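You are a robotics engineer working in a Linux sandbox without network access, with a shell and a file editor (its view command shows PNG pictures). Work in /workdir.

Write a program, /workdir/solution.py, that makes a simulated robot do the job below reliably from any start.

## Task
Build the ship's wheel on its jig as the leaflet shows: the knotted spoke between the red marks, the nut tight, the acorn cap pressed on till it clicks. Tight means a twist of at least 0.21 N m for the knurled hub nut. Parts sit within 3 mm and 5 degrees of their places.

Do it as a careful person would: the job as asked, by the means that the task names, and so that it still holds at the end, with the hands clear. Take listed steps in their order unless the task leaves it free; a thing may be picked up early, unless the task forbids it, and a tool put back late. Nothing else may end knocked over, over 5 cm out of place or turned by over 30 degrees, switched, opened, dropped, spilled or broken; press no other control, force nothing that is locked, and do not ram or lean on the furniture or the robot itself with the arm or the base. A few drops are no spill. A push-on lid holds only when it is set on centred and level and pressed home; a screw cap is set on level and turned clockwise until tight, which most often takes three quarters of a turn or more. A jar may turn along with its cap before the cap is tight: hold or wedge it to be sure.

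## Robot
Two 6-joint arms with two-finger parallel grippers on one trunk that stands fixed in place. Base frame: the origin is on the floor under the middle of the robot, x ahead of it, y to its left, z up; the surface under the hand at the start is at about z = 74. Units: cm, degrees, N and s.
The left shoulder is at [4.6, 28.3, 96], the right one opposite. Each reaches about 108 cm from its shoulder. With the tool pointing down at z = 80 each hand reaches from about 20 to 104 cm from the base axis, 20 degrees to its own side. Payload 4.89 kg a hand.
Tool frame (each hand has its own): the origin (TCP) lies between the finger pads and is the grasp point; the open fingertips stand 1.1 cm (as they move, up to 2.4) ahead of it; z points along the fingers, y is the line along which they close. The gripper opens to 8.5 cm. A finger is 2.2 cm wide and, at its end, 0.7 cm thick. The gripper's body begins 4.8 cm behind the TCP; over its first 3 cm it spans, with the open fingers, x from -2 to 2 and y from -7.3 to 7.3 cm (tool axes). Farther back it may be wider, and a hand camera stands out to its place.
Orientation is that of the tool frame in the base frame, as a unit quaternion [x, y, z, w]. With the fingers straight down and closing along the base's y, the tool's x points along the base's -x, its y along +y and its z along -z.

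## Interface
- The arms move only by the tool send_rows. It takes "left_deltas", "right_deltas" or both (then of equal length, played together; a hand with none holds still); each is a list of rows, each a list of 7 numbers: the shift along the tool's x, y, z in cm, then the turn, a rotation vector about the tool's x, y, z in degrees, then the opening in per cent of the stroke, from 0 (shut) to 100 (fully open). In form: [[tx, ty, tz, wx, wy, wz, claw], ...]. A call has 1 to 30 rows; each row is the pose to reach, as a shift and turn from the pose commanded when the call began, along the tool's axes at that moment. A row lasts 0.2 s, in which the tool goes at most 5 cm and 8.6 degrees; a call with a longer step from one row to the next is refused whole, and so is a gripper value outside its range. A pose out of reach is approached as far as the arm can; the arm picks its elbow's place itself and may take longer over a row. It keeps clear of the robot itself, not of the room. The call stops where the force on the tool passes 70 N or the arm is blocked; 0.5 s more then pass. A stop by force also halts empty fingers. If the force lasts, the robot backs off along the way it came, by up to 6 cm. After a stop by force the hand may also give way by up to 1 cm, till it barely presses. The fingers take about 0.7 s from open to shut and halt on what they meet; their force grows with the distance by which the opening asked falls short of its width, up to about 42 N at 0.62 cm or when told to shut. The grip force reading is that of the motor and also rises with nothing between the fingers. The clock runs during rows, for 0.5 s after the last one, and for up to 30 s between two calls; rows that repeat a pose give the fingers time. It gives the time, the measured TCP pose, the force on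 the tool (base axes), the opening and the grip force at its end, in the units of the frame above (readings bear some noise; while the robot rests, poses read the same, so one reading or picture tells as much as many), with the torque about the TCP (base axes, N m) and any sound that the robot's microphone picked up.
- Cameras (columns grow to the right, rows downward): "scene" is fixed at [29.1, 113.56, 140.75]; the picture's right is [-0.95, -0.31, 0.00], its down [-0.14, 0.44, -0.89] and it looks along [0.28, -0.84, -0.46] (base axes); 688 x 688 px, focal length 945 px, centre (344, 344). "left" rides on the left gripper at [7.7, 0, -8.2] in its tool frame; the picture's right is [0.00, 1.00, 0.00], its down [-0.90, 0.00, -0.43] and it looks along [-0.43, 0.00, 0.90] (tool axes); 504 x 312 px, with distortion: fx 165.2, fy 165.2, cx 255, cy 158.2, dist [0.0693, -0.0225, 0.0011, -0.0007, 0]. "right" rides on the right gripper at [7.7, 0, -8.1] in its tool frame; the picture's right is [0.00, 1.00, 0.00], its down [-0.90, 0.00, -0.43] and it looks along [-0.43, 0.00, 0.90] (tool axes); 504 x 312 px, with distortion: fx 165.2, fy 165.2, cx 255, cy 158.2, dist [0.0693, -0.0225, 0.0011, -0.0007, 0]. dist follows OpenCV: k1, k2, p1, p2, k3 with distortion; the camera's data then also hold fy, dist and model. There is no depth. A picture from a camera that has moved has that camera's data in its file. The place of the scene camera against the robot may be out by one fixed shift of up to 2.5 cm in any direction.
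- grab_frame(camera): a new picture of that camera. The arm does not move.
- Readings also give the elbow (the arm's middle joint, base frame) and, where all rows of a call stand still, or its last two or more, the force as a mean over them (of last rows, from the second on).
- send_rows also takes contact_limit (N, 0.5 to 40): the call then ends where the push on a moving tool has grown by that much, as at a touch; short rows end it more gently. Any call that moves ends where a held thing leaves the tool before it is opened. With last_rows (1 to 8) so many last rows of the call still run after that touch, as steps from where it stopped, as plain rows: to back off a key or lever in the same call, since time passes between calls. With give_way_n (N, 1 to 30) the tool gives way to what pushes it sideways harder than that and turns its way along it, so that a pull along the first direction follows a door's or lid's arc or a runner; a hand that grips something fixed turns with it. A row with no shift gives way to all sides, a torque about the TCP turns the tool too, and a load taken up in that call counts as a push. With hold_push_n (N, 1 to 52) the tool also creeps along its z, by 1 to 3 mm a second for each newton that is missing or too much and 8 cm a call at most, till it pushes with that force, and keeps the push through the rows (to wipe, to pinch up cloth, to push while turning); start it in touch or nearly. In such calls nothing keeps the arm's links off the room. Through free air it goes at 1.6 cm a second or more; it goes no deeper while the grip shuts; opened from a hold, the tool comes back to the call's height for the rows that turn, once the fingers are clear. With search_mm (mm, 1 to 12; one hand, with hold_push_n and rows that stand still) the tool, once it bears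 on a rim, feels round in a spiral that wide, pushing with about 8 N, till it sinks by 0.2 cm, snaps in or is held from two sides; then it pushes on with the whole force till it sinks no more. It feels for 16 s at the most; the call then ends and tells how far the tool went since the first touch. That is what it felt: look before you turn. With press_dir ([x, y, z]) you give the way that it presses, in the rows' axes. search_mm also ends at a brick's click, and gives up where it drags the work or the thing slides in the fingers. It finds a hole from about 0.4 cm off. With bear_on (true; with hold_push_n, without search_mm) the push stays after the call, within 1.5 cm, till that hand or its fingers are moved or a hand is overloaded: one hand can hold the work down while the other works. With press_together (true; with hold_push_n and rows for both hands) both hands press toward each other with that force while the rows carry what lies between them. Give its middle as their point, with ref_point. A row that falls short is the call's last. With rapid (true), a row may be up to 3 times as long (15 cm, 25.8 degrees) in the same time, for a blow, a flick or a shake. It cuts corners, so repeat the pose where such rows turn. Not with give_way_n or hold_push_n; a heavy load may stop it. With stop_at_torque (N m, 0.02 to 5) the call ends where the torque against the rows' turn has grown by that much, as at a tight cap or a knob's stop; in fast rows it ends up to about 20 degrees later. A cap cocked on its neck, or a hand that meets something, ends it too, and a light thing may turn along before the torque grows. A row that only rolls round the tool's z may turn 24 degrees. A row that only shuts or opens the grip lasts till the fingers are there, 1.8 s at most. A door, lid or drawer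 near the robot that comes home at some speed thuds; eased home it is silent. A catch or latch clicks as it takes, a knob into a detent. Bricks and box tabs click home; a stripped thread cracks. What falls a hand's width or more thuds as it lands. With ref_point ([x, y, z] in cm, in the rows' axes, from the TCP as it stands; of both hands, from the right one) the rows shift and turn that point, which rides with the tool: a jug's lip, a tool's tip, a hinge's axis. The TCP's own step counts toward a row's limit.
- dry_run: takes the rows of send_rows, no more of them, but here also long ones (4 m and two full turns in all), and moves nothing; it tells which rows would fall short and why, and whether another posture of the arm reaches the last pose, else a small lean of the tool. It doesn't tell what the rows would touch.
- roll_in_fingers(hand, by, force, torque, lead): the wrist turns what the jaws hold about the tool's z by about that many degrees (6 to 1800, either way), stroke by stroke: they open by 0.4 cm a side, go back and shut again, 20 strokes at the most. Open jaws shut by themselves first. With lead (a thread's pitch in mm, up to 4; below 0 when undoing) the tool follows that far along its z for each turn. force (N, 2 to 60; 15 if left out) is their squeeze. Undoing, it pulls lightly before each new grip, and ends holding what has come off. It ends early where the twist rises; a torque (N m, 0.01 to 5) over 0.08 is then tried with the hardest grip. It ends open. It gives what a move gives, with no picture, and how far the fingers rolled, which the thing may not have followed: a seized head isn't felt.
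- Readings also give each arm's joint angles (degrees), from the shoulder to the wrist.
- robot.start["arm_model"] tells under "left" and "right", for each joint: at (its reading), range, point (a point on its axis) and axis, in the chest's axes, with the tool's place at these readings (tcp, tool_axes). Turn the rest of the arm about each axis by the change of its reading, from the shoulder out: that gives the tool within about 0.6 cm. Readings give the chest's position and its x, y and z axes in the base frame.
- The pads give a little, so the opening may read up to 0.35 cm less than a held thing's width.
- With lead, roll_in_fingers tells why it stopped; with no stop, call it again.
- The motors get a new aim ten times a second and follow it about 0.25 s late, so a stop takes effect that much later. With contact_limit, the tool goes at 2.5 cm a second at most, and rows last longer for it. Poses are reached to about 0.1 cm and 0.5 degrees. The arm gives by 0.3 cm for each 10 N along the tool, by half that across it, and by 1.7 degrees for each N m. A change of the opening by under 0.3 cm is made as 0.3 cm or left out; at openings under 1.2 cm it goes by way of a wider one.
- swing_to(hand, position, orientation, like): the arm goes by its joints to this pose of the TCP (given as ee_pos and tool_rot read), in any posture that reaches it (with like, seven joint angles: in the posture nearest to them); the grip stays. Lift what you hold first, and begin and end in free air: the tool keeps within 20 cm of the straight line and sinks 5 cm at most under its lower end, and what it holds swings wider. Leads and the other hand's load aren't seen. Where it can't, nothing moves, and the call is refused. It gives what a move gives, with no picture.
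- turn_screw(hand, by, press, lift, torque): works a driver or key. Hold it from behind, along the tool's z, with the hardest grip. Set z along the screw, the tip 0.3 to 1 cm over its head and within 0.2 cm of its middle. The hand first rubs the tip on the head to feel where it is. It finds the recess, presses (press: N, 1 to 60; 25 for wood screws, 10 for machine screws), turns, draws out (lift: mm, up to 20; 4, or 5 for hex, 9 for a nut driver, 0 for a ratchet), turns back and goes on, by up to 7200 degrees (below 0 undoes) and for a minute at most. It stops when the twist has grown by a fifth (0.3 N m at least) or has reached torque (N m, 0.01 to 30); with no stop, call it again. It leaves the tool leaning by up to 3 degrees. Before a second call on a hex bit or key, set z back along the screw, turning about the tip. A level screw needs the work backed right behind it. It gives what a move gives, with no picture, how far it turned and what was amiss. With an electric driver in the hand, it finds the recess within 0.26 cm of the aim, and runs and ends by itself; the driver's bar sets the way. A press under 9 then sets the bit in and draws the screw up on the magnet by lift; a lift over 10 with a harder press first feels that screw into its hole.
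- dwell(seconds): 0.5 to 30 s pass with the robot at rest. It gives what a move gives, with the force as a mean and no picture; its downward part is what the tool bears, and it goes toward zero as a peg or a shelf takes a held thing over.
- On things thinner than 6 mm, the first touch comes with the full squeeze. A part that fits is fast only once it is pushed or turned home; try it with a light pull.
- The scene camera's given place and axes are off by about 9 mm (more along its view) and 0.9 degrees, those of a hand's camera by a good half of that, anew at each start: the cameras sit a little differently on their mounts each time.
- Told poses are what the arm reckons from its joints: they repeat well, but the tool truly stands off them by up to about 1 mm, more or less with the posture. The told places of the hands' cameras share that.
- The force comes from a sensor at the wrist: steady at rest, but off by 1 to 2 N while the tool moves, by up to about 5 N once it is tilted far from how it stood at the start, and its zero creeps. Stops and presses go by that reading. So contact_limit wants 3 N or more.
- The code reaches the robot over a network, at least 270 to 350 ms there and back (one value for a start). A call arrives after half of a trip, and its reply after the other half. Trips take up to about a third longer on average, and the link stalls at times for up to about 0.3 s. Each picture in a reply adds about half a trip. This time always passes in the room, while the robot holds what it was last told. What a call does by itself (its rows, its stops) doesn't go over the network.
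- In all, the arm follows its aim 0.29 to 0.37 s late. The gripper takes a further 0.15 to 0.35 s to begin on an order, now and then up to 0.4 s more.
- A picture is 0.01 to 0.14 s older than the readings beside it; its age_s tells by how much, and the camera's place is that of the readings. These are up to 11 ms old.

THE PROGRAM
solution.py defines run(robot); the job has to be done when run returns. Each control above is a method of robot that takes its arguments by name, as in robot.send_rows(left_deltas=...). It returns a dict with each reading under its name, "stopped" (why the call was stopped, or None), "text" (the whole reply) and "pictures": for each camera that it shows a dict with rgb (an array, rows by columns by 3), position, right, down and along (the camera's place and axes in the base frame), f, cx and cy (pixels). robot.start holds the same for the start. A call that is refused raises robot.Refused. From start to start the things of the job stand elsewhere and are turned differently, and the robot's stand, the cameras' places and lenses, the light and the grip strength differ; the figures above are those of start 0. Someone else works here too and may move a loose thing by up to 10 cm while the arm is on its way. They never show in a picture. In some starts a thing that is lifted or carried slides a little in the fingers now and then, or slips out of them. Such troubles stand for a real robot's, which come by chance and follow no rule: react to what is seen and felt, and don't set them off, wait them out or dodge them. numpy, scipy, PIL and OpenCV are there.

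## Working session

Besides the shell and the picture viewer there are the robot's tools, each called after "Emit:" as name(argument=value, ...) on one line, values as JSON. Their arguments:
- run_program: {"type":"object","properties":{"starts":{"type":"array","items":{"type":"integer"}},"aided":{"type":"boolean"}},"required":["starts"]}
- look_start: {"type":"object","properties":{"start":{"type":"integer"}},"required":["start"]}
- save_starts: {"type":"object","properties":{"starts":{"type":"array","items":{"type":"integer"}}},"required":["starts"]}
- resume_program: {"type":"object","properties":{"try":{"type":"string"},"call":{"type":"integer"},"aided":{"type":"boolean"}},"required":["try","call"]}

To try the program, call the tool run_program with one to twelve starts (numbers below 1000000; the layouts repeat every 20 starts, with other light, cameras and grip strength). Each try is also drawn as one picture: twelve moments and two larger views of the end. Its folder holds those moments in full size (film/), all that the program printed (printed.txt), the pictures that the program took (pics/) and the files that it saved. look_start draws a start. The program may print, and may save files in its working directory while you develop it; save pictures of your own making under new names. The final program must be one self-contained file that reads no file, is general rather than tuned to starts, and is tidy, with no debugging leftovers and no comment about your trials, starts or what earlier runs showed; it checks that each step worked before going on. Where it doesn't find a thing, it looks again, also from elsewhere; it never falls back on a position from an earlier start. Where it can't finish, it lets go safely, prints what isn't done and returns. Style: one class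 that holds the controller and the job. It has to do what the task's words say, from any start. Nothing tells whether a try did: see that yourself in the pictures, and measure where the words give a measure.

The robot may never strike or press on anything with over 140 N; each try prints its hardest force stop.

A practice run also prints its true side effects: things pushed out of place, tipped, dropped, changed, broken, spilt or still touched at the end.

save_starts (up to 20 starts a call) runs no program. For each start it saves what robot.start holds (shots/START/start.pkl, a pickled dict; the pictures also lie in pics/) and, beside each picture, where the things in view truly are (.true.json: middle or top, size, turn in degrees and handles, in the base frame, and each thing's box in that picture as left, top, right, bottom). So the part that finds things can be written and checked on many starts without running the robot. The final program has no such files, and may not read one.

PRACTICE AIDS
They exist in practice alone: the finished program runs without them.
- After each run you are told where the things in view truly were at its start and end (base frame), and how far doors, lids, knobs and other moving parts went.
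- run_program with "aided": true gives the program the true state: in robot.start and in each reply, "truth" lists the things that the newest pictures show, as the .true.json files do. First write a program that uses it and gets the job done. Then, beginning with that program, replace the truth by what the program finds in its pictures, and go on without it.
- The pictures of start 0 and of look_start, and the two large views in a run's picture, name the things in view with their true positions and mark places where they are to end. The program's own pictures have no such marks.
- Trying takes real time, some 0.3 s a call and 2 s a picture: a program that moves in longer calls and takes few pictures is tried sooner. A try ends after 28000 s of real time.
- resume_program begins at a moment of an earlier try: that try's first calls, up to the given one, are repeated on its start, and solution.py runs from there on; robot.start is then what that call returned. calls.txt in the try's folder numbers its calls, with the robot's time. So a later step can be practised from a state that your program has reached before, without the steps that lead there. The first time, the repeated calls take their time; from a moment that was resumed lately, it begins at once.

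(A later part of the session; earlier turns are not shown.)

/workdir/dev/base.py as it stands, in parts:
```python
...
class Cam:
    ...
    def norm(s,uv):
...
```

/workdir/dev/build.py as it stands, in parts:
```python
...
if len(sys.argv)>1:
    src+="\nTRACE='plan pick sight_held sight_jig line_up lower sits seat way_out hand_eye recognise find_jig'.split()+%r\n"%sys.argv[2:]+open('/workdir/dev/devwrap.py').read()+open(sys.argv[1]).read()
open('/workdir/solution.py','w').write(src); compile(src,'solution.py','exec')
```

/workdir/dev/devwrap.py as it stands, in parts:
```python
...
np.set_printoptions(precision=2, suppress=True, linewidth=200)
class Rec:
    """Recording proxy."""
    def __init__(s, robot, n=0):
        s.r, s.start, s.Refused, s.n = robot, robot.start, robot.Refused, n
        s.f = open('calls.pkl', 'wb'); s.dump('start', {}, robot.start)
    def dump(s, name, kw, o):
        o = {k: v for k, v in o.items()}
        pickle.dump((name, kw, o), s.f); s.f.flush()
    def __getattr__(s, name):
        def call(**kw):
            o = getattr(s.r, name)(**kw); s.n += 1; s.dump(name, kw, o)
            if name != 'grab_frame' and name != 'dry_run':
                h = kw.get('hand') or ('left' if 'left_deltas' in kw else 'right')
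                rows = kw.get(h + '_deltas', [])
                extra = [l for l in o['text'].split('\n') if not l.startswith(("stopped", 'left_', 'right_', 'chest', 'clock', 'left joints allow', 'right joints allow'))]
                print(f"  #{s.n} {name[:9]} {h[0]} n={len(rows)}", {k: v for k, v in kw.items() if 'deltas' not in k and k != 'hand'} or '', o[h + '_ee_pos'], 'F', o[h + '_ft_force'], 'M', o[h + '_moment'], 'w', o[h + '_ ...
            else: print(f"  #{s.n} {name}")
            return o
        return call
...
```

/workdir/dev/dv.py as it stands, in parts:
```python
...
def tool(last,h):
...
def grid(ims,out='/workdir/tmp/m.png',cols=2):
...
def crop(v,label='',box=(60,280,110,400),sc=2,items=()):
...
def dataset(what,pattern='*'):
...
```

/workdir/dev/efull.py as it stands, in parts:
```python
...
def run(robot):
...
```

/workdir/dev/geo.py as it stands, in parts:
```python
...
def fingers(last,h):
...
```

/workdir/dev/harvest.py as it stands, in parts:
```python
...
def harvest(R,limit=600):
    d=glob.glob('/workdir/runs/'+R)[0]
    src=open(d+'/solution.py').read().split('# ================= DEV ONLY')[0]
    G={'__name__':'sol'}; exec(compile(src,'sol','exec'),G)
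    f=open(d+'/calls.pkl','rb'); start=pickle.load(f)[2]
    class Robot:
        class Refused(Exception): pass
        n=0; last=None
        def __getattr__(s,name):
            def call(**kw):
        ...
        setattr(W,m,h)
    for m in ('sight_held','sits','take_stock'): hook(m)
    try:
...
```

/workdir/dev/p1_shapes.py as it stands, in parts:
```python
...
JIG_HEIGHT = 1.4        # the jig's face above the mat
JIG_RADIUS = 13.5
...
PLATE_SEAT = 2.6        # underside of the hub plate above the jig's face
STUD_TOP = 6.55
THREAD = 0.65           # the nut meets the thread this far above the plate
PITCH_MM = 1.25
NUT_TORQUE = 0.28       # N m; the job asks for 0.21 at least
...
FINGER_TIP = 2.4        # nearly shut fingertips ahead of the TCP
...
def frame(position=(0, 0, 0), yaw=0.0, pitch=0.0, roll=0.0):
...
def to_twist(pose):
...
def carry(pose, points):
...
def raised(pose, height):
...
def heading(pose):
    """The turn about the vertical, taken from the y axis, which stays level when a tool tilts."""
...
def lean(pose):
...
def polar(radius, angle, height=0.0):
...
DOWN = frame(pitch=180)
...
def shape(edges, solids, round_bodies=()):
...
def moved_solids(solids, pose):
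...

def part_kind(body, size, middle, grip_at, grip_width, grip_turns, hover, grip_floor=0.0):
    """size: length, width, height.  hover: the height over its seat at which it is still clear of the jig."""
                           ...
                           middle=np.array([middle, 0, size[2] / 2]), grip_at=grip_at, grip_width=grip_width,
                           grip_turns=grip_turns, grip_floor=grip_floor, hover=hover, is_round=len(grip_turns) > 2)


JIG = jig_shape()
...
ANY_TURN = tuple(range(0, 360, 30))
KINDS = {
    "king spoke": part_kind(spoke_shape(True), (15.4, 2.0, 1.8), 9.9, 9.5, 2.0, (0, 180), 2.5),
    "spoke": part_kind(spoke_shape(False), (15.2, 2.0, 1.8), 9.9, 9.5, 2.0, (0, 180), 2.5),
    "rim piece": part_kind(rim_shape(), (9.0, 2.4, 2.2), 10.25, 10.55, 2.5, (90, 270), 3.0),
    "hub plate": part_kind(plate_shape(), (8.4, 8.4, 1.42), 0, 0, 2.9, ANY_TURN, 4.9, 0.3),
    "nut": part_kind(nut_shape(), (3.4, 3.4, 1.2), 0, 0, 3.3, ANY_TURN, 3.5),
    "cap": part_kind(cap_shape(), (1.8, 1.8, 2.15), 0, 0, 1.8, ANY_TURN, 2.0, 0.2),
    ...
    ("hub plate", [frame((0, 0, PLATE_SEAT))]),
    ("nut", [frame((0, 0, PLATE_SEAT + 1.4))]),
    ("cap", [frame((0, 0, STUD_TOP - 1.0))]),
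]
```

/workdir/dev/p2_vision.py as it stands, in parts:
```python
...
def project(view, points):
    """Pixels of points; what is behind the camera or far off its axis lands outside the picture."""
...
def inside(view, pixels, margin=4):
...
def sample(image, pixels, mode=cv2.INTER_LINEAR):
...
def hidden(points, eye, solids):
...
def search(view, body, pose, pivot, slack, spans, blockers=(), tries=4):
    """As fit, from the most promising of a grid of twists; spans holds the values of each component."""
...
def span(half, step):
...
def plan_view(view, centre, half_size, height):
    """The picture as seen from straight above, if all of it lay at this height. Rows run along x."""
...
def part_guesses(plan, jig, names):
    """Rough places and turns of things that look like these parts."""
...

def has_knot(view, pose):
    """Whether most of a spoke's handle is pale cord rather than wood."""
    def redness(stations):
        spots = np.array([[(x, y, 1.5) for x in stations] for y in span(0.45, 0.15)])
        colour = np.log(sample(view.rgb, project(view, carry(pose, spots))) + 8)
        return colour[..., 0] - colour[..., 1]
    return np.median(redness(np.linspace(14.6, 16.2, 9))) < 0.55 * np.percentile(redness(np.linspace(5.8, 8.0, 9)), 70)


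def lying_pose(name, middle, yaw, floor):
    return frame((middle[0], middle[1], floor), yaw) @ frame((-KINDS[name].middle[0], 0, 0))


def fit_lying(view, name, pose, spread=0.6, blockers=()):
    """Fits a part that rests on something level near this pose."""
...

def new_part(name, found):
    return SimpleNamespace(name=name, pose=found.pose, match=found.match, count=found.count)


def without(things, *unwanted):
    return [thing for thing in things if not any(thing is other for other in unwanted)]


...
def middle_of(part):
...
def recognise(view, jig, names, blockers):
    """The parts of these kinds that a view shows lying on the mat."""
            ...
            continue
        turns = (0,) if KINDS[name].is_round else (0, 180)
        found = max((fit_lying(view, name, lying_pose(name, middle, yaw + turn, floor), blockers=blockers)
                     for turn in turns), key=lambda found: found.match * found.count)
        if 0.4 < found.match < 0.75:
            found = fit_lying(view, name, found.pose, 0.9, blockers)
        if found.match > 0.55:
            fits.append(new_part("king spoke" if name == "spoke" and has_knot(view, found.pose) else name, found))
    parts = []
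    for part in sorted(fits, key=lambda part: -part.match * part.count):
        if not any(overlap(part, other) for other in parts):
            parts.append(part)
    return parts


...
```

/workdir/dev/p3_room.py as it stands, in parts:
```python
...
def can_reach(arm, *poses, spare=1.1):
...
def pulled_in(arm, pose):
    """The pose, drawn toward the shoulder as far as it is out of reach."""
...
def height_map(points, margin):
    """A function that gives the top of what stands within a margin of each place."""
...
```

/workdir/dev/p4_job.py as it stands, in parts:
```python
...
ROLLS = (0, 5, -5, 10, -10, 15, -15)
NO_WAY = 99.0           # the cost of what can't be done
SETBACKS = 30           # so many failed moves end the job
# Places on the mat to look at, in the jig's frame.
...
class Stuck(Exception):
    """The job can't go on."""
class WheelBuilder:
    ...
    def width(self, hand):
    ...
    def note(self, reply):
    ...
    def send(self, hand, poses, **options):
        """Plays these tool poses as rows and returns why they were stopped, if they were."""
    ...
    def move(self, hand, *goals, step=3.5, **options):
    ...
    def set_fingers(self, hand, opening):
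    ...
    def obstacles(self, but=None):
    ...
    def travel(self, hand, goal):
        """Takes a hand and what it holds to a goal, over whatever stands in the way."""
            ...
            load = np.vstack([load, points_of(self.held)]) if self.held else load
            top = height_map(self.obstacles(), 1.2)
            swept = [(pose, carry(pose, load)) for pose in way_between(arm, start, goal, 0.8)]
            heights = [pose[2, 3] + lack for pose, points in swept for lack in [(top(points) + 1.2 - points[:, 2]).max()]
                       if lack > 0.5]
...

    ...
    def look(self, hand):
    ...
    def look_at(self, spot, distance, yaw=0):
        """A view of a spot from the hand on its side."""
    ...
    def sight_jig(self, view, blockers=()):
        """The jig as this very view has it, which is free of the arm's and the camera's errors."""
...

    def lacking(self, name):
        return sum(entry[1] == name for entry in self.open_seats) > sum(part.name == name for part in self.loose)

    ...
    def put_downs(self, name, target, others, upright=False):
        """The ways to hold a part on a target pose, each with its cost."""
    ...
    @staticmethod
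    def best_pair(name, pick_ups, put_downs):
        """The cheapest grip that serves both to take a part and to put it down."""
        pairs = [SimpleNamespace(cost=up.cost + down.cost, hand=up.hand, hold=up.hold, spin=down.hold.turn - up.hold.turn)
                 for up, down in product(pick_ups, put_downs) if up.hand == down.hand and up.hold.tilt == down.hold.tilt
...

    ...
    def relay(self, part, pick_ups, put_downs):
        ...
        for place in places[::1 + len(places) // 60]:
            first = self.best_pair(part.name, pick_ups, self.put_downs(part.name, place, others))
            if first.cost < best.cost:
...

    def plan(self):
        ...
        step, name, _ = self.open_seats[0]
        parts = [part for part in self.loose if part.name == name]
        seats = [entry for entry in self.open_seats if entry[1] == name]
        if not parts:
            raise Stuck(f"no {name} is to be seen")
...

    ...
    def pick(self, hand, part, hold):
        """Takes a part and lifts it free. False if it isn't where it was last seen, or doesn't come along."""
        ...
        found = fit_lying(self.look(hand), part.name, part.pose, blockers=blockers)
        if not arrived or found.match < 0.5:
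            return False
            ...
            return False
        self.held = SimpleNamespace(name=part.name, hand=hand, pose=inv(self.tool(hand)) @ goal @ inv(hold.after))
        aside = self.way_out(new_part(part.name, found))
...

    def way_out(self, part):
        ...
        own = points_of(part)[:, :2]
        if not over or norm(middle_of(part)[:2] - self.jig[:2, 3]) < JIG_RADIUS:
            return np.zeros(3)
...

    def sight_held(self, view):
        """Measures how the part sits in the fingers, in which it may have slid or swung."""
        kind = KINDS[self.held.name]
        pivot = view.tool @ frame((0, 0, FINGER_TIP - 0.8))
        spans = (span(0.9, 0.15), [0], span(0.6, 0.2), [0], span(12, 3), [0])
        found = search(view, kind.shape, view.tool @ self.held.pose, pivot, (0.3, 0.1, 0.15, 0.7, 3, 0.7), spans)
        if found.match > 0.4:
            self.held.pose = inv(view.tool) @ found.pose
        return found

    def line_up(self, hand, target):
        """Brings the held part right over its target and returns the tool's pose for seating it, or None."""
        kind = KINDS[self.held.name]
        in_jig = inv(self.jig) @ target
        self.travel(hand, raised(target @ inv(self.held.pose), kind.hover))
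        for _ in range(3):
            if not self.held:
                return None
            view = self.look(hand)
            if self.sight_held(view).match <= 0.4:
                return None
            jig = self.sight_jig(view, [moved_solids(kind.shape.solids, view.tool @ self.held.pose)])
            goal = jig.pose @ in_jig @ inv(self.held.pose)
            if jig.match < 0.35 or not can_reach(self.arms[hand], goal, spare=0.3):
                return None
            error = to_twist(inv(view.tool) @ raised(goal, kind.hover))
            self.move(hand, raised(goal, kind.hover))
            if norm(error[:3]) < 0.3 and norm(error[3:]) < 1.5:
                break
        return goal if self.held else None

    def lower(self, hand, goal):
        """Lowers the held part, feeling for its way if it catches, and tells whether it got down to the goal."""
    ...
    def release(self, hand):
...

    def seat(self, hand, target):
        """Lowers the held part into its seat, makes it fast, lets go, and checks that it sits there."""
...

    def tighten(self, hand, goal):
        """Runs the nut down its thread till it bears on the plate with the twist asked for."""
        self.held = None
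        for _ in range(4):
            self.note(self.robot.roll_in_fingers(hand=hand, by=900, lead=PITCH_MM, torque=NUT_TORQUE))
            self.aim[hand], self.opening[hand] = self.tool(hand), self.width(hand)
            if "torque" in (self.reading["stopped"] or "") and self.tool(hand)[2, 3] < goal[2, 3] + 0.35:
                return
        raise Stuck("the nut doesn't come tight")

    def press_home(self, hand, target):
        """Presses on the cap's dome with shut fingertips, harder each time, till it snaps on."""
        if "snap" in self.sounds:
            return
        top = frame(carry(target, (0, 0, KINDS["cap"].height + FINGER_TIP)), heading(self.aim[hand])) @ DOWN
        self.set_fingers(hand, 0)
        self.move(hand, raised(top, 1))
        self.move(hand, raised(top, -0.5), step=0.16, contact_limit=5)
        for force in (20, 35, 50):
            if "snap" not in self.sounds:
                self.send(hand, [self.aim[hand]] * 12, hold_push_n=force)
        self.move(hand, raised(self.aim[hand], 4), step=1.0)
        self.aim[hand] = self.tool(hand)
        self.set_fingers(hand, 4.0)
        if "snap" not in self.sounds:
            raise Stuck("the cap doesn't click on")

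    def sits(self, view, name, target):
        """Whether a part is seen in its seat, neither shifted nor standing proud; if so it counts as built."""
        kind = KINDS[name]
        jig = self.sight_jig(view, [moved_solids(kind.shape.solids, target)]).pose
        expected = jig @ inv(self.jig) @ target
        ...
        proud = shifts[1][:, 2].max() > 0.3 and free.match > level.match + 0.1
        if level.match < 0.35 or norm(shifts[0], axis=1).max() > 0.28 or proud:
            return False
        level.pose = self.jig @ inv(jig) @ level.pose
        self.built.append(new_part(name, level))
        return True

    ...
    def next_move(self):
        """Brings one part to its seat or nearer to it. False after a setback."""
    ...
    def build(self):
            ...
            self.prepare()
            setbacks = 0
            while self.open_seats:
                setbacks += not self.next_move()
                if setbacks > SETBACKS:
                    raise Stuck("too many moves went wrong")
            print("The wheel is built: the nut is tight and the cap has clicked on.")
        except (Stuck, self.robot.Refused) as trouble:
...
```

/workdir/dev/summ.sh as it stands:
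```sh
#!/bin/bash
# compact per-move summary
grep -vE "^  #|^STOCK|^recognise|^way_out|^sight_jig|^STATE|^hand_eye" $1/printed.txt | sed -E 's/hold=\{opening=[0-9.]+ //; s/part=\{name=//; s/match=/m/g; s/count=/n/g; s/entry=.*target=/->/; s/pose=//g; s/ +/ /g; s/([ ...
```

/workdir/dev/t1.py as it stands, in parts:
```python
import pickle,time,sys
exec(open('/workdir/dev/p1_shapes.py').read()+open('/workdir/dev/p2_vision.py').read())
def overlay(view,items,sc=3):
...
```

```bash
cd /workdir; python3 - <<'E'
import re,glob
for d in sorted(glob.glob('runs/015_*')):
    L=open(d+'/printed.txt').read().split('\n'); cur=None
    for i,l in enumerate(L):
        if l.startswith('plan'):
            m=re.search(r'tilt=(-?\d+) roll=(-?\d+)',l); nm=re.search(r'part=\{name=([a-z ]+) pose',l); cur=(nm.group(1),m.group(1),m.group(2))
        if l.startswith('pick(') and cur and (cur[2]!='0' or abs(int(cur[1]))>=30 or KeyError is None):
            ws=[re.search(r' w ([\d.]+) ([\d.]+)',x).groups() for x in L[i-4:i+3] if ' w ' in x]
            print(d[-4:],cur,l[:24],ws)
E
grep -h "^  #" runs/015_start1014/printed.txt | sed -n 60,84p | cut -c1-220
```

```text
1014 ('king spoke', '-38', '-15') pick(left) -> True 19s [('3.38', '0.2'), ('2.12', '33.8'), ('2.09', '33.7'), ('2.09', '33.4'), ('2.05', '34.5')]
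1014 ('king spoke', '-38', '0') pick(left) -> True 19s [('2.99', '0.0'), ('2.02', '33.4'), ('2.02', '33.9'), ('2.02', '33.5'), ('2.02', '33.8')]
1014 ('spoke', '-15', '-10') pick(left) -> True 20s [('3.31', '0.0'), ('2.09', '33.8'), ('2.09', '33.5'), ('2.09', '33.5')]
1014 ('rim piece', '0', '-5') pick(right) -> True 17s [('3.56', '0.1'), ('2.56', '33.3'), ('2.56', '33.7'), ('2.56', '33.3'), ('2.56', '33.4')]
1014 ('rim piece', '38', '0') pick(left) -> True 21s [('3.56', '0.0'), ('2.52', '34.0'), ('2.52', '33.7'), ('2.52', '34.3'), ('2.52', '33.9')]
1014 ('rim piece', '15', '-5') pick(right) -> True 16s [('3.56', '0.0'), ('2.56', '33.7'), ('2.56', '33.9'), ('2.56', '34.7'), ('2.56', '33.4')]
  #60 grab_frame
  #61 send_rows l n=21  [62.31, 33.08, 101.5] F [0.0, -0.3, 0.2] M [0.04, 0.02, 0.0] w 2.99 0.1 q7 28.2 t 148.2  
  #62 send_rows l n=6  [52.03, 41.94, 104.13] F [-0.1, -0.5, -1.1] M [0.09, -0.02, -0.01] w 2.99 0.0 q7 -16.6 t 150.5  
  #63 send_rows r n=12  [84.49, -10.0, 97.28] F [0.1, -0.3, -0.2] M [0.04, 0.03, 0.01] w 8.53 0.1 q7 13.2 t 153.9  
  #64 grab_frame
  #65 send_rows r n=15  [52.0, -41.95, 103.95] F [0.8, 0.6, 0.6] M [-0.08, 0.12, 0.0] w 8.53 0.2 q7 -16.9 t 158.5  
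  #66 send_rows l n=21  [88.51, 10.76, 82.7] F [-0.6, -0.8, -0.5] M [0.03, -0.08, 0.11] w 2.99 0.0 q7 127.6 t 163.8  
  #67 send_rows l n=2  [91.92, 7.9, 80.65] F [-0.9, -0.6, -0.5] M [0.03, -0.12, 0.13] w 2.99 0.0 q7 143.2 t 165.2  
  #68 grab_frame
  #69 send_rows l n=1  [92.55, 7.21, 79.57] F [0.2, -1.3, 0.4] M [0.16, 0.07, 0.1] w 2.99 0.1 q7 143.7 t 167.1  
  #70 send_rows l n=6 {'contact_limit': 8} [93.36, 6.24, 77.91] F [0.0, -0.6, 0.4] M [0.09, 0.03, 0.06] w 2.99 0.0 q7 144.3 t 169.3  
  #71 send_rows l n=1  [93.33, 6.24, 77.89] F [0.4, -0.8, 0.2] M [0.09, 0.07, 0.06] w 2.02 33.4 q7 144.4 t 171.1  
  #72 send_rows l n=5  [93.32, 6.23, 80.86] F [-0.3, -0.9, 0.2] M [0.14, 0.01, 0.1] w 2.02 33.9 q7 144.4 t 173.1  
  #73 send_rows l n=1  [93.32, 6.24, 81.84] F [-0.1, -0.3, -0.4] M [0.01, -0.01, 0.06] w 2.02 33.5 q7 144.4 t 174.3  
  #74 send_rows l n=21  [69.75, 6.58, 81.9] F [-1.1, 1.5, -1.5] M [-0.13, -0.05, 0.05] w 2.02 33.8 q7 -6.5 t 179.6  
  #75 send_rows l n=20  [93.54, -10.1, 82.57] F [-0.8, -0.9, 0.6] M [0.12, 0.0, 0.07] w 2.05 33.7 q7 -158.2 t 184.6  
  #76 grab_frame
  #77 send_rows l n=1  [93.94, -9.95, 82.67] F [-0.9, -1.8, 0.1] M [0.2, -0.05, 0.15] w 2.05 34.2 q7 -157.3 t 186.4  
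  #78 grab_frame
  #79 send_rows l n=1  [93.92, -9.96, 82.64] F [-1.2, -2.2, 0.5] M [0.25, -0.04, 0.19] w 2.05 33.9 q7 -156.9 t 188.2  
  #80 send_rows l n=19 {'contact_limit': 9} [93.91, -9.99, 80.77] F [-0.7, -1.8, 1.2] M [0.16, -0.02, 0.09] w 2.02 33.5 q7 -157.5 t 192.6 stopped in row 17 (left hand): the force on the tool changed by as muc 
  #81 send_rows l n=5 {'hold_push_n': 10, 'search_mm': 2.5, 'press_dir': [-0.6493807623709967, -0.00010803273391817932, 0.760463420416385]} [93.72, -9.99, 80.01] F [-0.7, -1.8, 1.9] M [0.2, 0.09, 0.13] w 2.02 34.2 q7 -15
  #82 send_rows l n=1  [93.71, -10.0, 80.01] F [-0.3, -1.4, 0.2] M [0.17, -0.03, 0.13] w 2.99 0.0 q7 -157.9 t 201.2  
  #83 send_rows l n=4  [91.41, -9.99, 82.59] F [-0.3, -1.2, 0.8] M [0.16, 0.06, 0.09] w 2.99 0.0 q7 -157.3 t 203.1  
  #84 grab_frame
```

```bash
cd /workdir/dev; rm -f ../tmp/m.png; cat > t14.py <<'E'
from dv import *
ims=[]
for r in dataset('take_stock'):
    if r.n>60: continue
    for t in r.truth:
        if 'spoke' not in t['name']: continue
        king='king' in t['name']
        if not king and (len(ims)%3 and r.run[-4:]!='1013'): continue
        c=np.array(t['centre']); d=polar(1,t['yaw'])
        u,v=np.meshgrid(np.arange(-8.5,8.5,0.05),np.arange(-1.6,1.6,0.05))
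        P=c+u[...,None]*d+v[...,None]*polar(1,t['yaw']+90)+(0,0,0.3)
        px=project(r.view,P)
        if not inside(r.view,px).all(): continue
        im=np.clip(sample(r.view.rgb,px,cv2.INTER_CUBIC)*1.2,0,255).astype(np.uint8)[:,:,::-1].copy()
        cv2.putText(im,f"{r.run[-4:]} {r.n} {'K' if king else ''}",(2,12),0,0.4,(0,255,0),1); ims.append(im)
print(len(ims)); grid(ims[:60],cols=4)
E
python3 t14.py
```

```text
19
```

View /workdir/tmp/m.png

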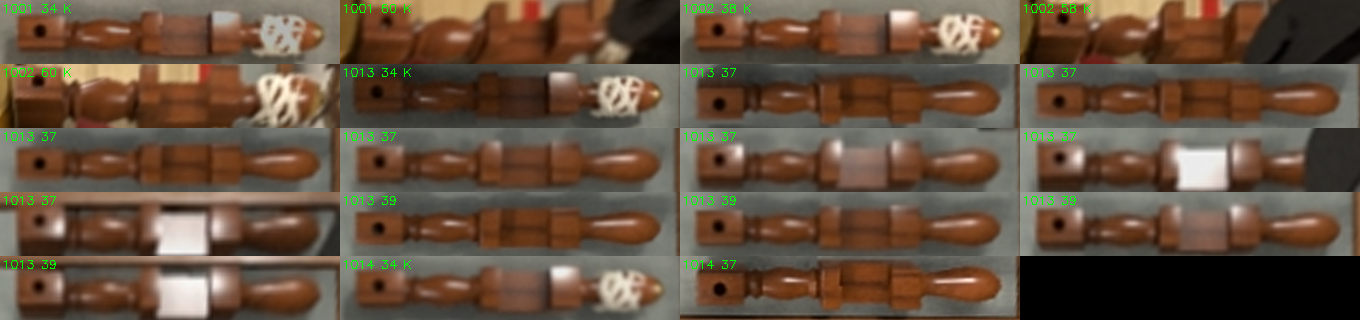

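```bash
cd /workdir/dev; rm -f ../tmp/m.png; cat > t15.py <<'E'
from dv import *
ims=[]
for r in dataset('take_stock'):
    if r.n>45: continue
    for name,off in (('nut',(-12.5,-17.5)),('cap',(12.5,16.5)),('hub plate',(-12.1,15.7))):
        P=r.jig@frame((*off,-JIG_HEIGHT)); px=project(r.view,P[:3,3])
        if not inside(r.view,px,15): continue
        f=fit_lying(r.view,name,P,0.9)
        x,y=np.clip(px.astype(int),45,(459,267))
        ims.append(crop(r.view,f"{r.run[-2:]} {r.n} {f.match:.2f} {f.count}",(y-45,y+45,x-45,x+45),3,[(KINDS[name].shape,f.pose,(0,255,0))]))
        print(r.run,r.n,name,(inv(r.jig)@f.pose)[:3,3],f"{f.match:.2f}")
print(len(ims)); grid(ims[:60],cols=7)
E
python3 t15.py
```

```text
015_start1001 34 nut [-13.01 -16.    -1.4 ] 0.68
015_start1001 37 cap [12.59 16.55 -1.4 ] 0.99
015_start1001 37 hub plate [-11.84  15.86  -1.39] 0.71
015_start1001 39 cap [12.56 16.53 -1.4 ] 0.92
015_start1002 33 cap [12.48 16.55 -1.4 ] 1.00
015_start1002 35 cap [12.47 16.52 -1.4 ] 1.00
015_start1002 35 hub plate [-11.99  15.85  -1.39] 0.71
015_start1002 38 nut [-12.84 -17.62  -1.4 ] 0.11
015_start1013 34 nut [-12.74 -16.32  -1.4 ] 0.22
015_start1013 37 cap [12.28 16.48 -1.4 ] 1.00
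015_start1013 37 hub plate [-12.08  15.74  -1.4 ] 0.73
015_start1013 39 cap [12.32 16.47 -1.4 ] 1.00
015_start1014 34 nut [-12.83 -16.29  -1.4 ] 0.22
015_start1014 37 cap [12.52 16.69 -1.4 ] 1.00
015_start1014 37 hub plate [-11.79  15.96  -1.4 ] 0.83
015_start1014 39 cap [12.59 16.7  -1.4 ] 1.00
16
```

View /workdir/tmp/m.png

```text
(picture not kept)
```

```bash
cd /workdir/dev; cat > t16.py <<'E'
from dv import *
for r in dataset('take_stock'):
    if r.n>45: continue
    P=r.jig@frame((-13,-16,-JIG_HEIGHT)); px=project(r.view,P[:3,3])
    assembly=[moved_solids(JIG.solids,r.jig)]
    plan=plan_view(r.view,(r.jig[0,3],r.view.pose[1,3]),(22,28),r.jig[2,3]-JIG_HEIGHT+1.3)
    out=[]
    for name,mid,yaw in part_guesses(plan,r.jig,['nut']):
        f=fit_lying(r.view,'nut',lying_pose('nut',mid,0,r.jig[2,3]-JIG_HEIGHT),blockers=assembly)
        out.append(f"{(inv(r.jig)@f.pose)[:2,3]} m{f.match:.2f} n{f.count}")
    print(r.run[-4:],r.n,inside(r.view,px,15),out)
E
python3 t16.py; ls ../shots | head -30; grep -h "sits\b\|^   sits" ../runs/015_start1001/printed.txt | tail -8; grep -n "heard\|snap" ../runs/015_start10{01,14}/printed.txt | cut -c1-260 | head
```

```text
1001 32 False ['[ 20.18 -50.  ] m0.13 n83', '[ 21.13 -52.19] m0.16 n83', '[ 19.61 -49.07] m0.24 n83']
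1001 34 True ['[-13.01 -16.  ] m0.66 n85', '[-11.81 -34.99] m0.32 n82', '[-12.78 -36.05] m0.33 n83']
1001 37 False ['[14.57 32.54] m0.35 n82', '[13.1  31.05] m0.27 n82', '[ 9.09 31.94] m0.25 n82']
1001 39 False []
1002 33 False ['[-7.49 24.35] m0.12 n61', '[-3.68 12.66] m0.21 n54']
1002 35 False ['[14.46 32.11] m0.39 n82', '[13.91 30.45] m0.34 n83', '[ 8.94 31.6 ] m0.25 n82']
1002 38 True ['[-14.82 -17.19] m0.59 n85', '[-11.82 -34.95] m0.27 n83', '[-12.31 -35.94] m0.30 n83']
1002 40 False ['[ 21.54 -52.8 ] m0.13 n83', '[ 20.86 -50.99] m0.14 n83', '[ 19.69 -48.59] m0.18 n83']
1013 32 False ['[ 17.19 -53.77] m0.14 n84', '[ 16.2  -52.56] m0.15 n84', '[ 15.66 -51.24] m0.20 n84']
1013 34 True ['[-12.96 -16.04] m0.55 n83', '[ 15.23 -51.8 ] m0.15 n84', '[-11.78 -35.65] m0.30 n82']
1013 37 False ['[13.68 30.34] m0.32 n83', '[13.68 31.59] m0.37 n82', '[ 8.76 31.65] m0.23 n82']
1013 39 False ['[13.75 31.63] m0.26 n82', '[20.94 10.61] m0.33 n84', '[-6.07 12.52] m0.15 n35']
1014 32 False ['[ 20.82 -54.97] m0.09 n84', '[ 18.74 -51.56] m0.13 n84', '[ 17.56 -51.2 ] m0.14 n84']
1014 34 True ['[-13.03 -16.01] m0.41 n83', '[ 15.91 -52.56] m0.15 n74', '[-11.87 -35.71] m0.28 n82']
1014 37 False ['[13.91 31.39] m0.34 n83', '[ 9.58 32.79] m0.36 n79', '[ 9.08 31.58] m0.30 n82']
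1014 39 False ['[13.99 30.53] m0.40 n83', '[13.97 31.87] m0.38 n83', '[ 9.15 31.6 ] m0.28 n82']
0
1
10
11
12
13
14
15
16
17
18
19
2
3
4
5
6
7
8
9
   sits 0.85032057762146 0.8564799427986145 0.039256212964822464 -0.12521841390635302 -0.030632413505415457
sits(rim piece) -> True
   sits 0.5061157941818237 0.5112020969390869 0.08330570427854221 0.05286705468627417 0.10687479879015882
sits(hub plate) -> True
   sits 0.6263944506645203 0.6857521533966064 0.027639929555777185 -0.24650141107768775 -0.21806894185363035
sits(nut) -> True
   sits 0.28448325395584106 0.3074954152107239 0.16597359206737294 -0.21088398134341446 -0.20803390234762276
sits(cap) -> False
../runs/015_start1001/printed.txt:683:  #387 send_rows l n=12 {'hold_push_n': 35} [70.57, -10.2, 86.52] F [-4.9, 1.9, 34.9] M [0.16, 0.28, 0.03] w 0.0 30.9 q7 -0.3 t 1085.9  ['heard: snap']
../runs/015_start1014/printed.txt:793:  #463 send_rows r n=12 {'hold_push_n': 20} [85.56, -10.07, 86.56] F [-2.4, -0.5, 19.6] M [0.07, 0.13, 0.03] w 0.0 24.0 q7 12.7 t 1225.4  ['heard: snap']
```

```bash
cd /workdir; tail -42 runs/015_start1014/printed.txt | cut -c1-230
```

```text
  #442 send_rows l n=1  [72.8, -30.69, 78.08] F [0.1, -0.5, 0.8] M [0.1, 0.05, 0.03] w 2.81 0.0 q7 9.8 t 1179.9  
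  #443 send_rows l n=4  [71.64, -29.98, 81.29] F [0.0, -0.2, 0.5] M [0.05, 0.03, -0.01] w 2.81 0.0 q7 9.9 t 1181.7  
  #444 grab_frame
lay_down(left) -> None 23s
MOVE False real 1972
STATE 444 open 1
plan() -> {cost=1.46 hand=right hold={opening=2.80 turn=30 tilt=0 roll=0} spin=-30 entry=(6, cap, [0.00 0.00 5.55 y-0.0 l0.0]) target=[85.53 -10.06 82.15 y-29.9 l0.1] part={name=cap pose=[73.47 -30.98 75.19 y-30.0 l0.0] match=0.95
  #445 send_rows l n=21  [56.36, 25.74, 101.54] F [0.0, 0.6, 0.2] M [-0.06, 0.0, 0.0] w 2.81 0.0 q7 -3.9 t 1187.7  
  #446 send_rows l n=5  [51.95, 41.98, 103.82] F [-0.3, -0.2, 0.0] M [0.04, -0.05, -0.01] w 2.81 0.1 q7 -17.4 t 1189.7  
  #447 send_rows r n=9  [73.27, -30.82, 81.36] F [0.2, -0.2, 0.5] M [0.02, 0.03, 0.03] w 2.84 0.1 q7 -1.8 t 1192.5  
  #448 grab_frame
  #449 send_rows r n=1  [73.34, -31.08, 80.31] F [0.3, 0.0, 1.2] M [-0.03, 0.06, 0.03] w 2.84 0.1 q7 -2.0 t 1194.3  
  #450 send_rows r n=7 {'contact_limit': 8} [73.38, -31.08, 77.88] F [0.0, 0.1, 1.1] M [-0.04, 0.02, 0.03] w 2.84 0.0 q7 -1.9 t 1196.7  
  #451 send_rows r n=1  [73.37, -31.08, 77.87] F [0.0, -0.1, 0.7] M [0.01, 0.02, 0.02] w 1.76 34.0 q7 -2.2 t 1198.3  
way_out() -> [0. 0. 0.]
  #452 send_rows r n=5  [73.39, -31.07, 80.91] F [0.4, -0.2, 0.0] M [0.02, 0.08, -0.02] w 1.76 34.0 q7 -2.2 t 1200.3  
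pick(right) -> True 20s
  #453 send_rows r n=2  [73.32, -31.08, 86.99] F [0.3, -0.2, 0.4] M [0.03, 0.06, 0.0] w 1.76 33.6 q7 -2.2 t 1201.8  
  #454 send_rows r n=16  [85.47, -9.95, 86.81] F [0.4, -0.3, 0.6] M [0.04, 0.07, 0.04] w 1.76 33.9 q7 12.8 t 1206.0  
  #455 grab_frame
sight_held() -> {pose=[85.58 -10.00 84.15 y-30.0 l0.2] match=0.49 count=24}
sight_jig() -> {pose=[85.51 -10.04 76.56 y0.1 l0.2] match=0.56 count=1313}
  #456 send_rows r n=1  [85.42, -10.0, 86.77] F [0.3, -0.2, 0.7] M [0.03, 0.06, 0.01] w 1.76 34.2 q7 12.8 t 1208.2  
line_up(right) -> [85.39 -10.03 84.76 y0.2 l0.3] 10s
  #457 send_rows r n=16 {'contact_limit': 9} [85.41, -10.01, 84.88] F [-0.5, -0.2, 2.2] M [-0.02, 0.02, 0.03] w 1.76 33.8 q7 12.8 t 1212.5 stopped in row 16 (right hand): the force on the tool changed by as mu 
lower(right) -> True 11s
  #458 send_rows r n=1  [85.41, -10.01, 84.88] F [0.1, 0.0, 1.0] M [0.0, 0.03, 0.03] w 2.77 0.1 q7 12.8 t 1214.1  
  #459 send_rows r n=4  [85.38, -9.99, 88.35] F [0.5, -0.5, 0.1] M [0.05, 0.08, 0.01] w 2.77 0.0 q7 12.8 t 1216.0  
  #460 send_rows r n=1  [85.38, -9.99, 88.33] F [0.1, -0.6, 0.4] M [0.07, 0.03, 0.01] w 0.0 28.0 q7 12.8 t 1217.8  
  #461 send_rows r n=1  [85.54, -10.15, 87.69] F [0.3, -0.1, 0.9] M [0.01, 0.06, 0.02] w 0.0 27.2 q7 12.7 t 1219.0  
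  #462 send_rows r n=10 {'contact_limit': 5} [85.51, -10.09, 86.73] F [0.2, -0.3, 2.4] M [0.03, 0.05, 0.02] w 0.0 27.9 q7 12.8 t 1221.9 stopped in row 10 (right hand): the force on the tool changed by as mu 
  #463 send_rows r n=12 {'hold_push_n': 20} [85.56, -10.07, 86.56] F [-2.4, -0.5, 19.6] M [0.07, 0.13, 0.03] w 0.0 24.0 q7 12.7 t 1225.4  ['heard: snap']
  #464 send_rows r n=4  [85.51, -10.1, 89.41] F [0.1, -0.2, 0.7] M [0.02, 0.01, 0.01] w 0.0 27.9 q7 12.8 t 1227.2  
  #465 send_rows r n=1  [85.51, -10.1, 89.41] F [-0.2, -0.2, 0.4] M [0.01, -0.02, 0.02] w 4.0 0.0 q7 12.8 t 1229.0  
  #466 grab_frame
sight_jig() -> {pose=[85.50 -10.05 76.59 y0.0 l0.2] match=0.57 count=1433}
   sits 0.8416056632995605 0.8658018112182617 0.055671794353099706 -0.19982329203536153 -0.18528643269492306
sits(cap) -> True
seat(right) -> True 58s
MOVE True real 2050
The wheel is built: the nut is tight and the cap has clicked on.
  #467 send_rows r n=16  [52.12, -42.07, 104.15] F [0.0, -0.3, 1.1] M [0.03, 0.0, 0.0] w 4.0 0.1 q7 -17.1 t 1234.3  
```

```bash
cd /workdir/dev; cp -r . ../tmp/dev_bak1 2>/dev/null; python3 - <<'E'
import re
def sub(f,a,b):
    s=open(f).read(); assert s.count(a)==1,(f,a,s.count(a)); open(f,'w').write(s.replace(a,b))
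def between(f,a,b,new):
    s=open(f).read(); i=s.index(a); j=s.index(b,i); open(f,'w').write(s[:i]+new+s[j:])
P1,P2,P3,P4='p1_shapes.py','p2_vision.py','p3_room.py','p4_job.py'
sub(P1,'STUD_TOP - 1.0))','STUD_TOP - 1.2))')
sub(P1,'("nut", [frame((0, 0, PLATE_SEAT + 1.4))])','("nut", [frame((0, 0, PLATE_SEAT + 1.3))])')
sub(P1,'THREAD = 0.65 ','THREAD = 0.75 ')
between(P2,'def has_knot','def lying_pose','''def has_knot(view, pose):
    """Whether a spoke's handle is wound with pale cord; None if the view doesn't show the handle."""
    side = polar(1, np.degrees(np.arctan2(pose[0, 0], -pose[1, 0])))
    handle, neck = (np.array([carry(pose, (x, 0, 0.92)) + y * side for x in np.linspace(*ends, 9) for y in span(0.45, 0.15)])
                    for ends in ((14.6, 16.2), (5.8, 8.0)))
    if not inside(view, project(view, handle)).all() or hidden(handle, view.pose[:3, 3], view.fingers).any():
        return None
    cord, wood = (np.log(sample(view.rgb, project(view, spots)[None])[0] + 8) for spots in (handle, neck))
    pale = (cord[:, 0] - cord[:, 1] < 0.55 * np.percentile(wood[:, 0] - wood[:, 1], 70)) & (cord[:, 1] > np.median(wood[:, 1]) + 0.4)
    return bool(pale.mean() > 0.4)


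''')
between(P2,'def new_part','def without','''def fit_held(view, name, pose):
    """Fits a part in the fingers. A slide or a swing is believed only where it fits clearly better than none."""
    kind, curved = KINDS[name], name == "rim piece"
    pivot = frame(carry(pose, (0 if curved else kind.grip_at, 0, kind.height / 2)), heading(view.tool))
    results = []
    for slid, swung in product((False, True), repeat=2):
        along, give = span(1.5 if slid else 0.3, 0.15), 0.8 if slid else 0.15
        spans = [along, [0], span(1.05, 0.15) - 0.6 if slid else [0], [0], span(12, 2) if swung else [0], [0]]
        slack = [give, 0.1, 0.8 if slid else 0.06, 1, 6 if swung else 0.7, 0.7]
        if curved:      # it slides along its own arc
            spans[0], spans[5] = [0], np.degrees(along / kind.grip_at)
            slack[0], slack[5] = 0.1, np.degrees(give / kind.grip_at)
        found = search(view, kind.shape, pose, pivot, slack, spans, tries=2 + 2 * slid)
        results.append((found.match - (0.1 if kind.is_round else 0.035) * (slid + swung), found))
    return max(results, key=lambda result: result[0])[1]


def new_part(name, found):
    return SimpleNamespace(name=name, pose=found.pose, match=found.match, count=found.count)


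''')
between(P2,'        turns = (0,) if KINDS[name].is_round else (0, 180)\n        found = max(','    parts = []','''        turns = (0,) if KINDS[name].is_round else (0, 180)
        name = "king spoke" if name == "spoke" else name
        found = max((fit_lying(view, name, lying_pose(name, middle, yaw + turn, floor), blockers=blockers)
                     for turn in turns), key=lambda found: found.match * found.count)
        if name == "king spoke":
            name = {True: name, False: "spoke"}.get(has_knot(view, found.pose))
        if name and found.match > 0.35:
            found = fit_lying(view, name, found.pose, 0.9 if found.match < 0.75 else 0.15, blockers)
            if found.match > KINDS[name].least_match:
                fits.append(new_part(name, found))
''')
sub(P1,'def part_kind(body, size, middle, grip_at, grip_width, grip_turns, hover, grip_floor=0.0):','def part_kind(body, size, middle, grip_at, grip_width, grip_turns, hover, grip_floor=0.0, least_match=0.55):')
sub(P1,'hover=hover, is_round=len(grip_turns) > 2)','hover=hover, least_match=least_match,\n                           is_round=len(grip_turns) > 2)')
sub(P1,'3.3, ANY_TURN, 3.5)','3.3, ANY_TURN, 3.5, least_match=0.42)')

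sub(P4,'SETBACKS = 30           # so many failed moves end the job','PATIENCE = 7            # so many moves in a row that seat nothing end the job\nSLIDE = 1.4             # room is left for a part to slide this far in the fingers')
sub(P4,'''            top = height_map(self.obstacles(), 1.2)
''','''            top, margin = height_map(self.obstacles(), 1.4), 1.2 + SLIDE * bool(self.held)
''')
sub(P4,'(top(points) + 1.2 - points','(top(points) + margin - points')
# seats take only grips that are nearly square to the part
sub(P4,'''    def best_pair(name, pick_ups, put_downs):
        """The cheapest grip that serves both to take a part and to put it down."""
''','''    def best_pair(name, pick_ups, put_downs, most_roll=5):
        """The cheapest grip that serves both to take a part and to put it down."""
        pick_ups = [up for up in pick_ups if abs(up.hold.roll) <= most_roll]
''')
sub(P4,'self.put_downs(part.name, place, others))','self.put_downs(part.name, place, others), max(ROLLS))')
sub(P4,'''        parts = [part for part in self.loose if part.name == name]
''','''        parts = [part for part in self.loose if part.name == name]
        parts = [part for part in parts if self.on_jig(part)] or parts
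''')
sub(P4,'''    def lacking(self, name):''','''    def on_jig(self, part):
        return norm(middle_of(part)[:2] - self.jig[:2, 3]) < JIG_RADIUS

    def lacking(self, name):''')
sub(P4,'if not over or norm(middle_of(part)[:2] - self.jig[:2, 3]) < JIG_RADIUS:','if not over or self.on_jig(part):')
sub(P4,'if not arrived or found.match < 0.5:','if not arrived or found.match < kind.least_match - 0.08:')
sub(P4,'name=part.name, hand=hand, pose=inv','name=part.name, hand=hand, hold=hold, pose=inv')
between(P4,'    def sight_held','    def lower','''    def sight_held(self, view):
        """Measures how the part sits in the fingers, in which it may have slid or swung. False if that stays unsure."""
        found = fit_held(view, self.held.name, view.tool @ self.held.pose)
        shift = norm(carry(inv(view.tool) @ found.pose, KINDS[self.held.name].middle) - middle_of(self.held))
        if found.match > 0.4:
            self.held.pose = inv(view.tool) @ found.pose
        # A nut or a cap is too small to show which way it slid.
        return found.match > 0.4 and (shift < 0.35 or self.held.name not in ("nut", "cap"))

    def line_up(self, hand, target):
        """Brings the held part right over its target and returns the tool's pose for seating it, or None."""
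        kind = KINDS[self.held.name]
        in_jig = inv(self.jig) @ target
        self.travel(hand, pulled_in(self.arms[hand], raised(target @ inv(self.held.pose), kind.hover + SLIDE)))
        for _ in range(4):
            if not self.held:
                return None
            view = self.look(hand)
            if not self.sight_held(view):
                return None
            jig = self.sight_jig(view, [moved_solids(kind.shape.solids, view.tool @ self.held.pose)])
            goal = jig.pose @ in_jig @ inv(self.held.pose)
            if jig.match < 0.35 or not can_reach(self.arms[hand], goal, spare=0.3):
                return None
            error = to_twist(inv(view.tool) @ raised(goal, kind.hover))
            self.move(hand, raised(goal, kind.hover))
            if norm(error[:3]) < 0.3 and norm(error[3:]) < 1.5:
                break
        return goal if self.held else None

''')
between(P4,'    def seat(','    def tighten','''    def draw_out(self, hand, height):
        """Lifts the held part straight up. If it is wedged, it is let go rather than dragging the jig along."""
        self.move(hand, raised(self.aim[hand], 0.4), step=0.2)
        if self.move(hand, raised(self.aim[hand], height), step=0.4, contact_limit=10) and self.held:
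            self.release(hand)

    def seat(self, hand, target):
        """Lowers the held part into its seat, makes it fast, lets go, and checks that it sits there."""
        name = self.held.name
        for _ in range(3):
            goal = self.line_up(hand, target)
            if goal is None:
                return False
            self.sounds = ""
            if self.lower(hand, raised(goal, {"nut": THREAD, "cap": 0.2}.get(name, 0))) or not self.held:
                break
            self.draw_out(hand, KINDS[name].hover)
            if not self.held:
                break
        else:
            return False
        if name == "nut" and self.held:
            self.tighten(hand, goal @ self.held.pose @ self.held.hold.after)
        self.release(hand)
        if name == "cap":
            return self.press_home(hand, target)
        return (self.sits(self.look(hand), name, target)
                or self.sits(self.look_at(carry(target, KINDS[name].middle), 18), name, target, last=True))

''')
between(P4,'    def tighten','    def sits','''    def tighten(self, hand, goal):
        """Runs the nut down its thread till it bears on the plate with the twist asked for."""
        start, self.held = raised(goal, THREAD), None
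        if norm(self.aim[hand][:3, 3] - start[:3, 3]) > 0.25:
            self.set_fingers(hand, self.width(hand) + 0.8)
            self.move(hand, start)
        for _ in range(4):
            self.note(self.robot.roll_in_fingers(hand=hand, by=900, lead=PITCH_MM, torque=NUT_TORQUE))
            self.aim[hand], self.opening[hand] = self.tool(hand), self.width(hand)
            if "torque" in (self.reading["stopped"] or "") and self.tool(hand)[2, 3] < goal[2, 3] + 0.45:
                return
        raise Stuck("the nut doesn't come tight")

    def press_home(self, hand, target):
        """Presses on the cap's dome with shut fingertips, harder each time, and tells whether it clicked on."""
        top = frame(carry(target, (0, 0, KINDS["cap"].height + FINGER_TIP)), heading(self.aim[hand])) @ DOWN
        self.set_fingers(hand, 0)
        self.move(hand, raised(top, 1.2))
        touched = self.move(hand, raised(top, -0.5), step=0.16, contact_limit=5)
        for force in (20, 35, 50):
            if touched and "snap" not in self.sounds:
                self.send(hand, [self.aim[hand]] * 12, hold_push_n=force)
        self.move(hand, raised(self.aim[hand], 4), step=1.0)
        self.aim[hand] = self.tool(hand)
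        if touched and "snap" not in self.sounds:
            raise Stuck("the cap doesn't click on")
        if touched:
            self.built.append(SimpleNamespace(name="cap", pose=target))
        return bool(touched)

''')
sub(P4,'def sits(self, view, name, target):','def sits(self, view, name, target, last=False):')
sub(P4,'''or proud:
            return False
''','''or proud:
            if last and free.match > 0.45:
                self.loose.append(new_part(name, free))
            return False
''')
sub(P4,'''            setbacks = 0
            while self.open_seats:
                setbacks += not self.next_move()
                if setbacks > SETBACKS:
                    raise Stuck("too many moves went wrong")
''','''            while self.open_seats:
                if not any(self.next_move() for _ in range(PATIENCE)):
                    raise Stuck("too many moves in a row went wrong")
''')
s=open('devwrap.py').read()
s=s.replace("            o = getattr(s.r, name)(**kw)","            if time.time() - _t0 > CAP: raise SystemError('real-time cap')\n            o = getattr(s.r, name)(**kw)")
s=s.replace("class Rec:","_t0=time.time(); CAP=3300\nclass Rec:")
open('devwrap.py','w').write(s)
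s=open('build.py').read().replace("plan pick sight_held sight_jig","plan pick fit_held sight_jig"); open('build.py','w').write(s)
s=open('summ.sh').read().replace("sight_held","fit_held"); open('summ.sh','w').write(s)
E
cat > t17.py <<'E'
from dv import *
for r in dataset('take_stock'):
    if r.n>45: continue
    t=time.time(); ps=recognise(r.view,r.jig,set(KINDS),[moved_solids(JIG.solids,r.jig)])
    print(r.run[-4:],r.n,' '.join(f"{p.name[:3]}{p.match:.2f}" for p in ps),f"{time.time()-t:.1f}s")
for r in dataset('sight_held'):
    if KINDS[r.held.name].is_round:
        f=fit_held(r.view,r.held.name,r.view.tool@r.held.pose); print(r.run[-4:],r.n,r.held.name,f"{f.match:.2f}",f.count,(carry(inv(r.view.tool)@f.pose,KINDS[r.held.name].middle)-middle_of(r.held)),f"l{lean(f.pose):.1f}")
E
python3 t17.py; cat t9.py | head -40
```

```text
1001 32 rim0.89 rim0.88 rim0.87 rim0.97 rim0.86 rim0.85 rim0.82 rim0.79 2.7s
1001 34 rim0.92 rim0.93 kin0.75 rim0.90 rim0.92 rim0.87 rim0.84 rim0.91 rim0.93 nut0.66 3.5s
1001 37 spo0.80 spo0.72 spo0.70 hub0.71 spo0.67 cap0.99 4.1s
1001 39 spo0.83 spo0.77 spo0.71 spo0.69 spo0.68 cap0.92 2.6s
1002 33 spo0.86 spo0.86 spo0.79 spo0.75 spo0.73 cap1.00 2.7s
1002 35 spo0.86 spo0.84 spo0.79 spo0.76 hub0.72 nut0.46 3.2s
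1002 38 rim0.91 rim0.95 rim0.93 rim0.91 rim0.87 kin0.67 rim0.82 rim0.84 rim0.85 nut0.57 2.9s
1002 40 rim0.88 rim0.87 rim0.83 rim0.85 rim0.90 rim0.80 rim0.81 rim0.79 2.2s
1013 32 rim0.93 rim0.92 rim0.91 rim0.87 rim0.82 rim0.76 rim0.81 rim0.74 2.4s
1013 34 rim0.88 rim0.92 rim0.93 rim0.88 rim0.88 rim0.79 rim0.95 rim0.91 nut0.55 3.1s
1013 37 spo0.89 spo0.84 spo0.80 spo0.77 spo0.71 hub0.73 spo0.71 3.6s
1013 39 spo0.84 spo0.86 spo0.85 spo0.74 spo0.71 cap1.00 3.0s
1014 32 rim0.92 rim0.88 rim0.88 rim0.78 rim0.74 rim0.65 rim0.78 rim0.79 2.4s
1014 34 rim0.86 rim0.93 rim0.86 rim0.84 rim0.81 rim0.75 kin0.59 rim0.81 nut0.42 3.1s
1014 37 spo0.91 spo0.92 spo0.88 spo0.81 hub0.83 spo0.80 cap1.00 nut0.43 3.3s
1014 39 spo0.90 spo0.92 spo0.89 spo0.84 spo0.76 cap1.00 3.1s
1001 344 hub plate 0.55 106 [ 0.02 -0.13 -0.04] l0.4
1001 360 nut 0.89 65 [0.02 0.   0.04] l0.2
1001 378 cap 0.64 29 [-0.07 -0.06 -0.02] l0.4
1014 374 hub plate 0.53 108 [-0.01 -0.04 -0.  ] l0.5
1014 421 nut 0.85 65 [-0.19  0.    0.18] l0.3
1014 440 cap 0.89 30 [-0.1   0.11  0.06] l0.2
1014 455 cap 0.47 23 [-0.07  0.02 -0.02] l0.1
from dv import *
import json
JJ={0:(70.5,5),2:(70.5,5),6:(70.5,5),1:(70.5,-10),15:(70.5,-10),3:(70.5,0),4:(70.5,-5),19:(70.5,-5),5:(65.5,0),7:(75.5,-5),8:(75.5,-5),9:(80.5,10),10:(80.5,0),11:(75.5,0),12:(75.5,0),13:(85.5,10),14:(85.5,-10),16:(65.5,-5),17:(85.5,-5),18:(80.5,5)}
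NM={'knotted king spoke':'king spoke','turned wheel spoke':'spoke','curved rim piece':'rim piece','brass hub plate':'hub plate'}
def world(s):
    st=pickle.load(open(f'/workdir/shots/{s}/start.pkl','rb'))
    b=WheelBuilder(SimpleNamespace(start=st)); b.jig=frame((*JJ[s],76.6))
    seen=[]
    for cam in ('scene','left','right'):
        for t in json.load(open(f'/workdir/shots/{s}/pics/000_{cam}.true.json'))['things']:
            if t['name'] in NM and t['centre'] not in seen:
                seen.append(t['centre']); n=NM[t['name']]
                b.loose.append(SimpleNamespace(name=n,pose=lying_pose(n,t['centre'],t['yaw'],75.2),match=1,count=100))
    for n,p in (('hub plate',(-12.1,15.7)),('nut',(-12.5,-17.5)),('cap',(12.5,16.5))):
        if not any(q.name==n for q in b.loose): b.loose.append(SimpleNamespace(name=n,pose=lying_pose(n,np.add(JJ[s],p),0,75.2),match=1,count=100))
    b.mat=np.vstack([points_of(p)[::4,:2] for p in b.loose])
    return b
if __name__=='__main__':
  for s in map(int,sys.argv[1:]):
    b=world(s); out=[]; t0=time.time(); n0=len(b.loose)
    try:
        while b.open_seats and len(out)<40:
            m=b.plan(); b.loose=without(b.loose,m.part)
            P=SimpleNamespace(name=m.part.name,pose=m.target,match=1,count=100)
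            if m.entry is None: b.loose.append(P)
            else: b.built.append(P); b.open_seats=without(b.open_seats,m.entry)
            out.append(f"{m.part.name[0]}{m.hand[0].upper()}"+(f"t{m.hold.tilt}" if m.hold.tilt else '')+(f"r{m.hold.roll}" if m.hold.roll else '')+('>RELAY' if m.entry is None else '')+(f"({m.cost:.0f})" if m.cost>4.5 else ''))
    except Stuck as e: out.append(str(e))
    print(s,n0,' '.join(out),f'{time.time()-t0:.0f}s',flush=True)
```

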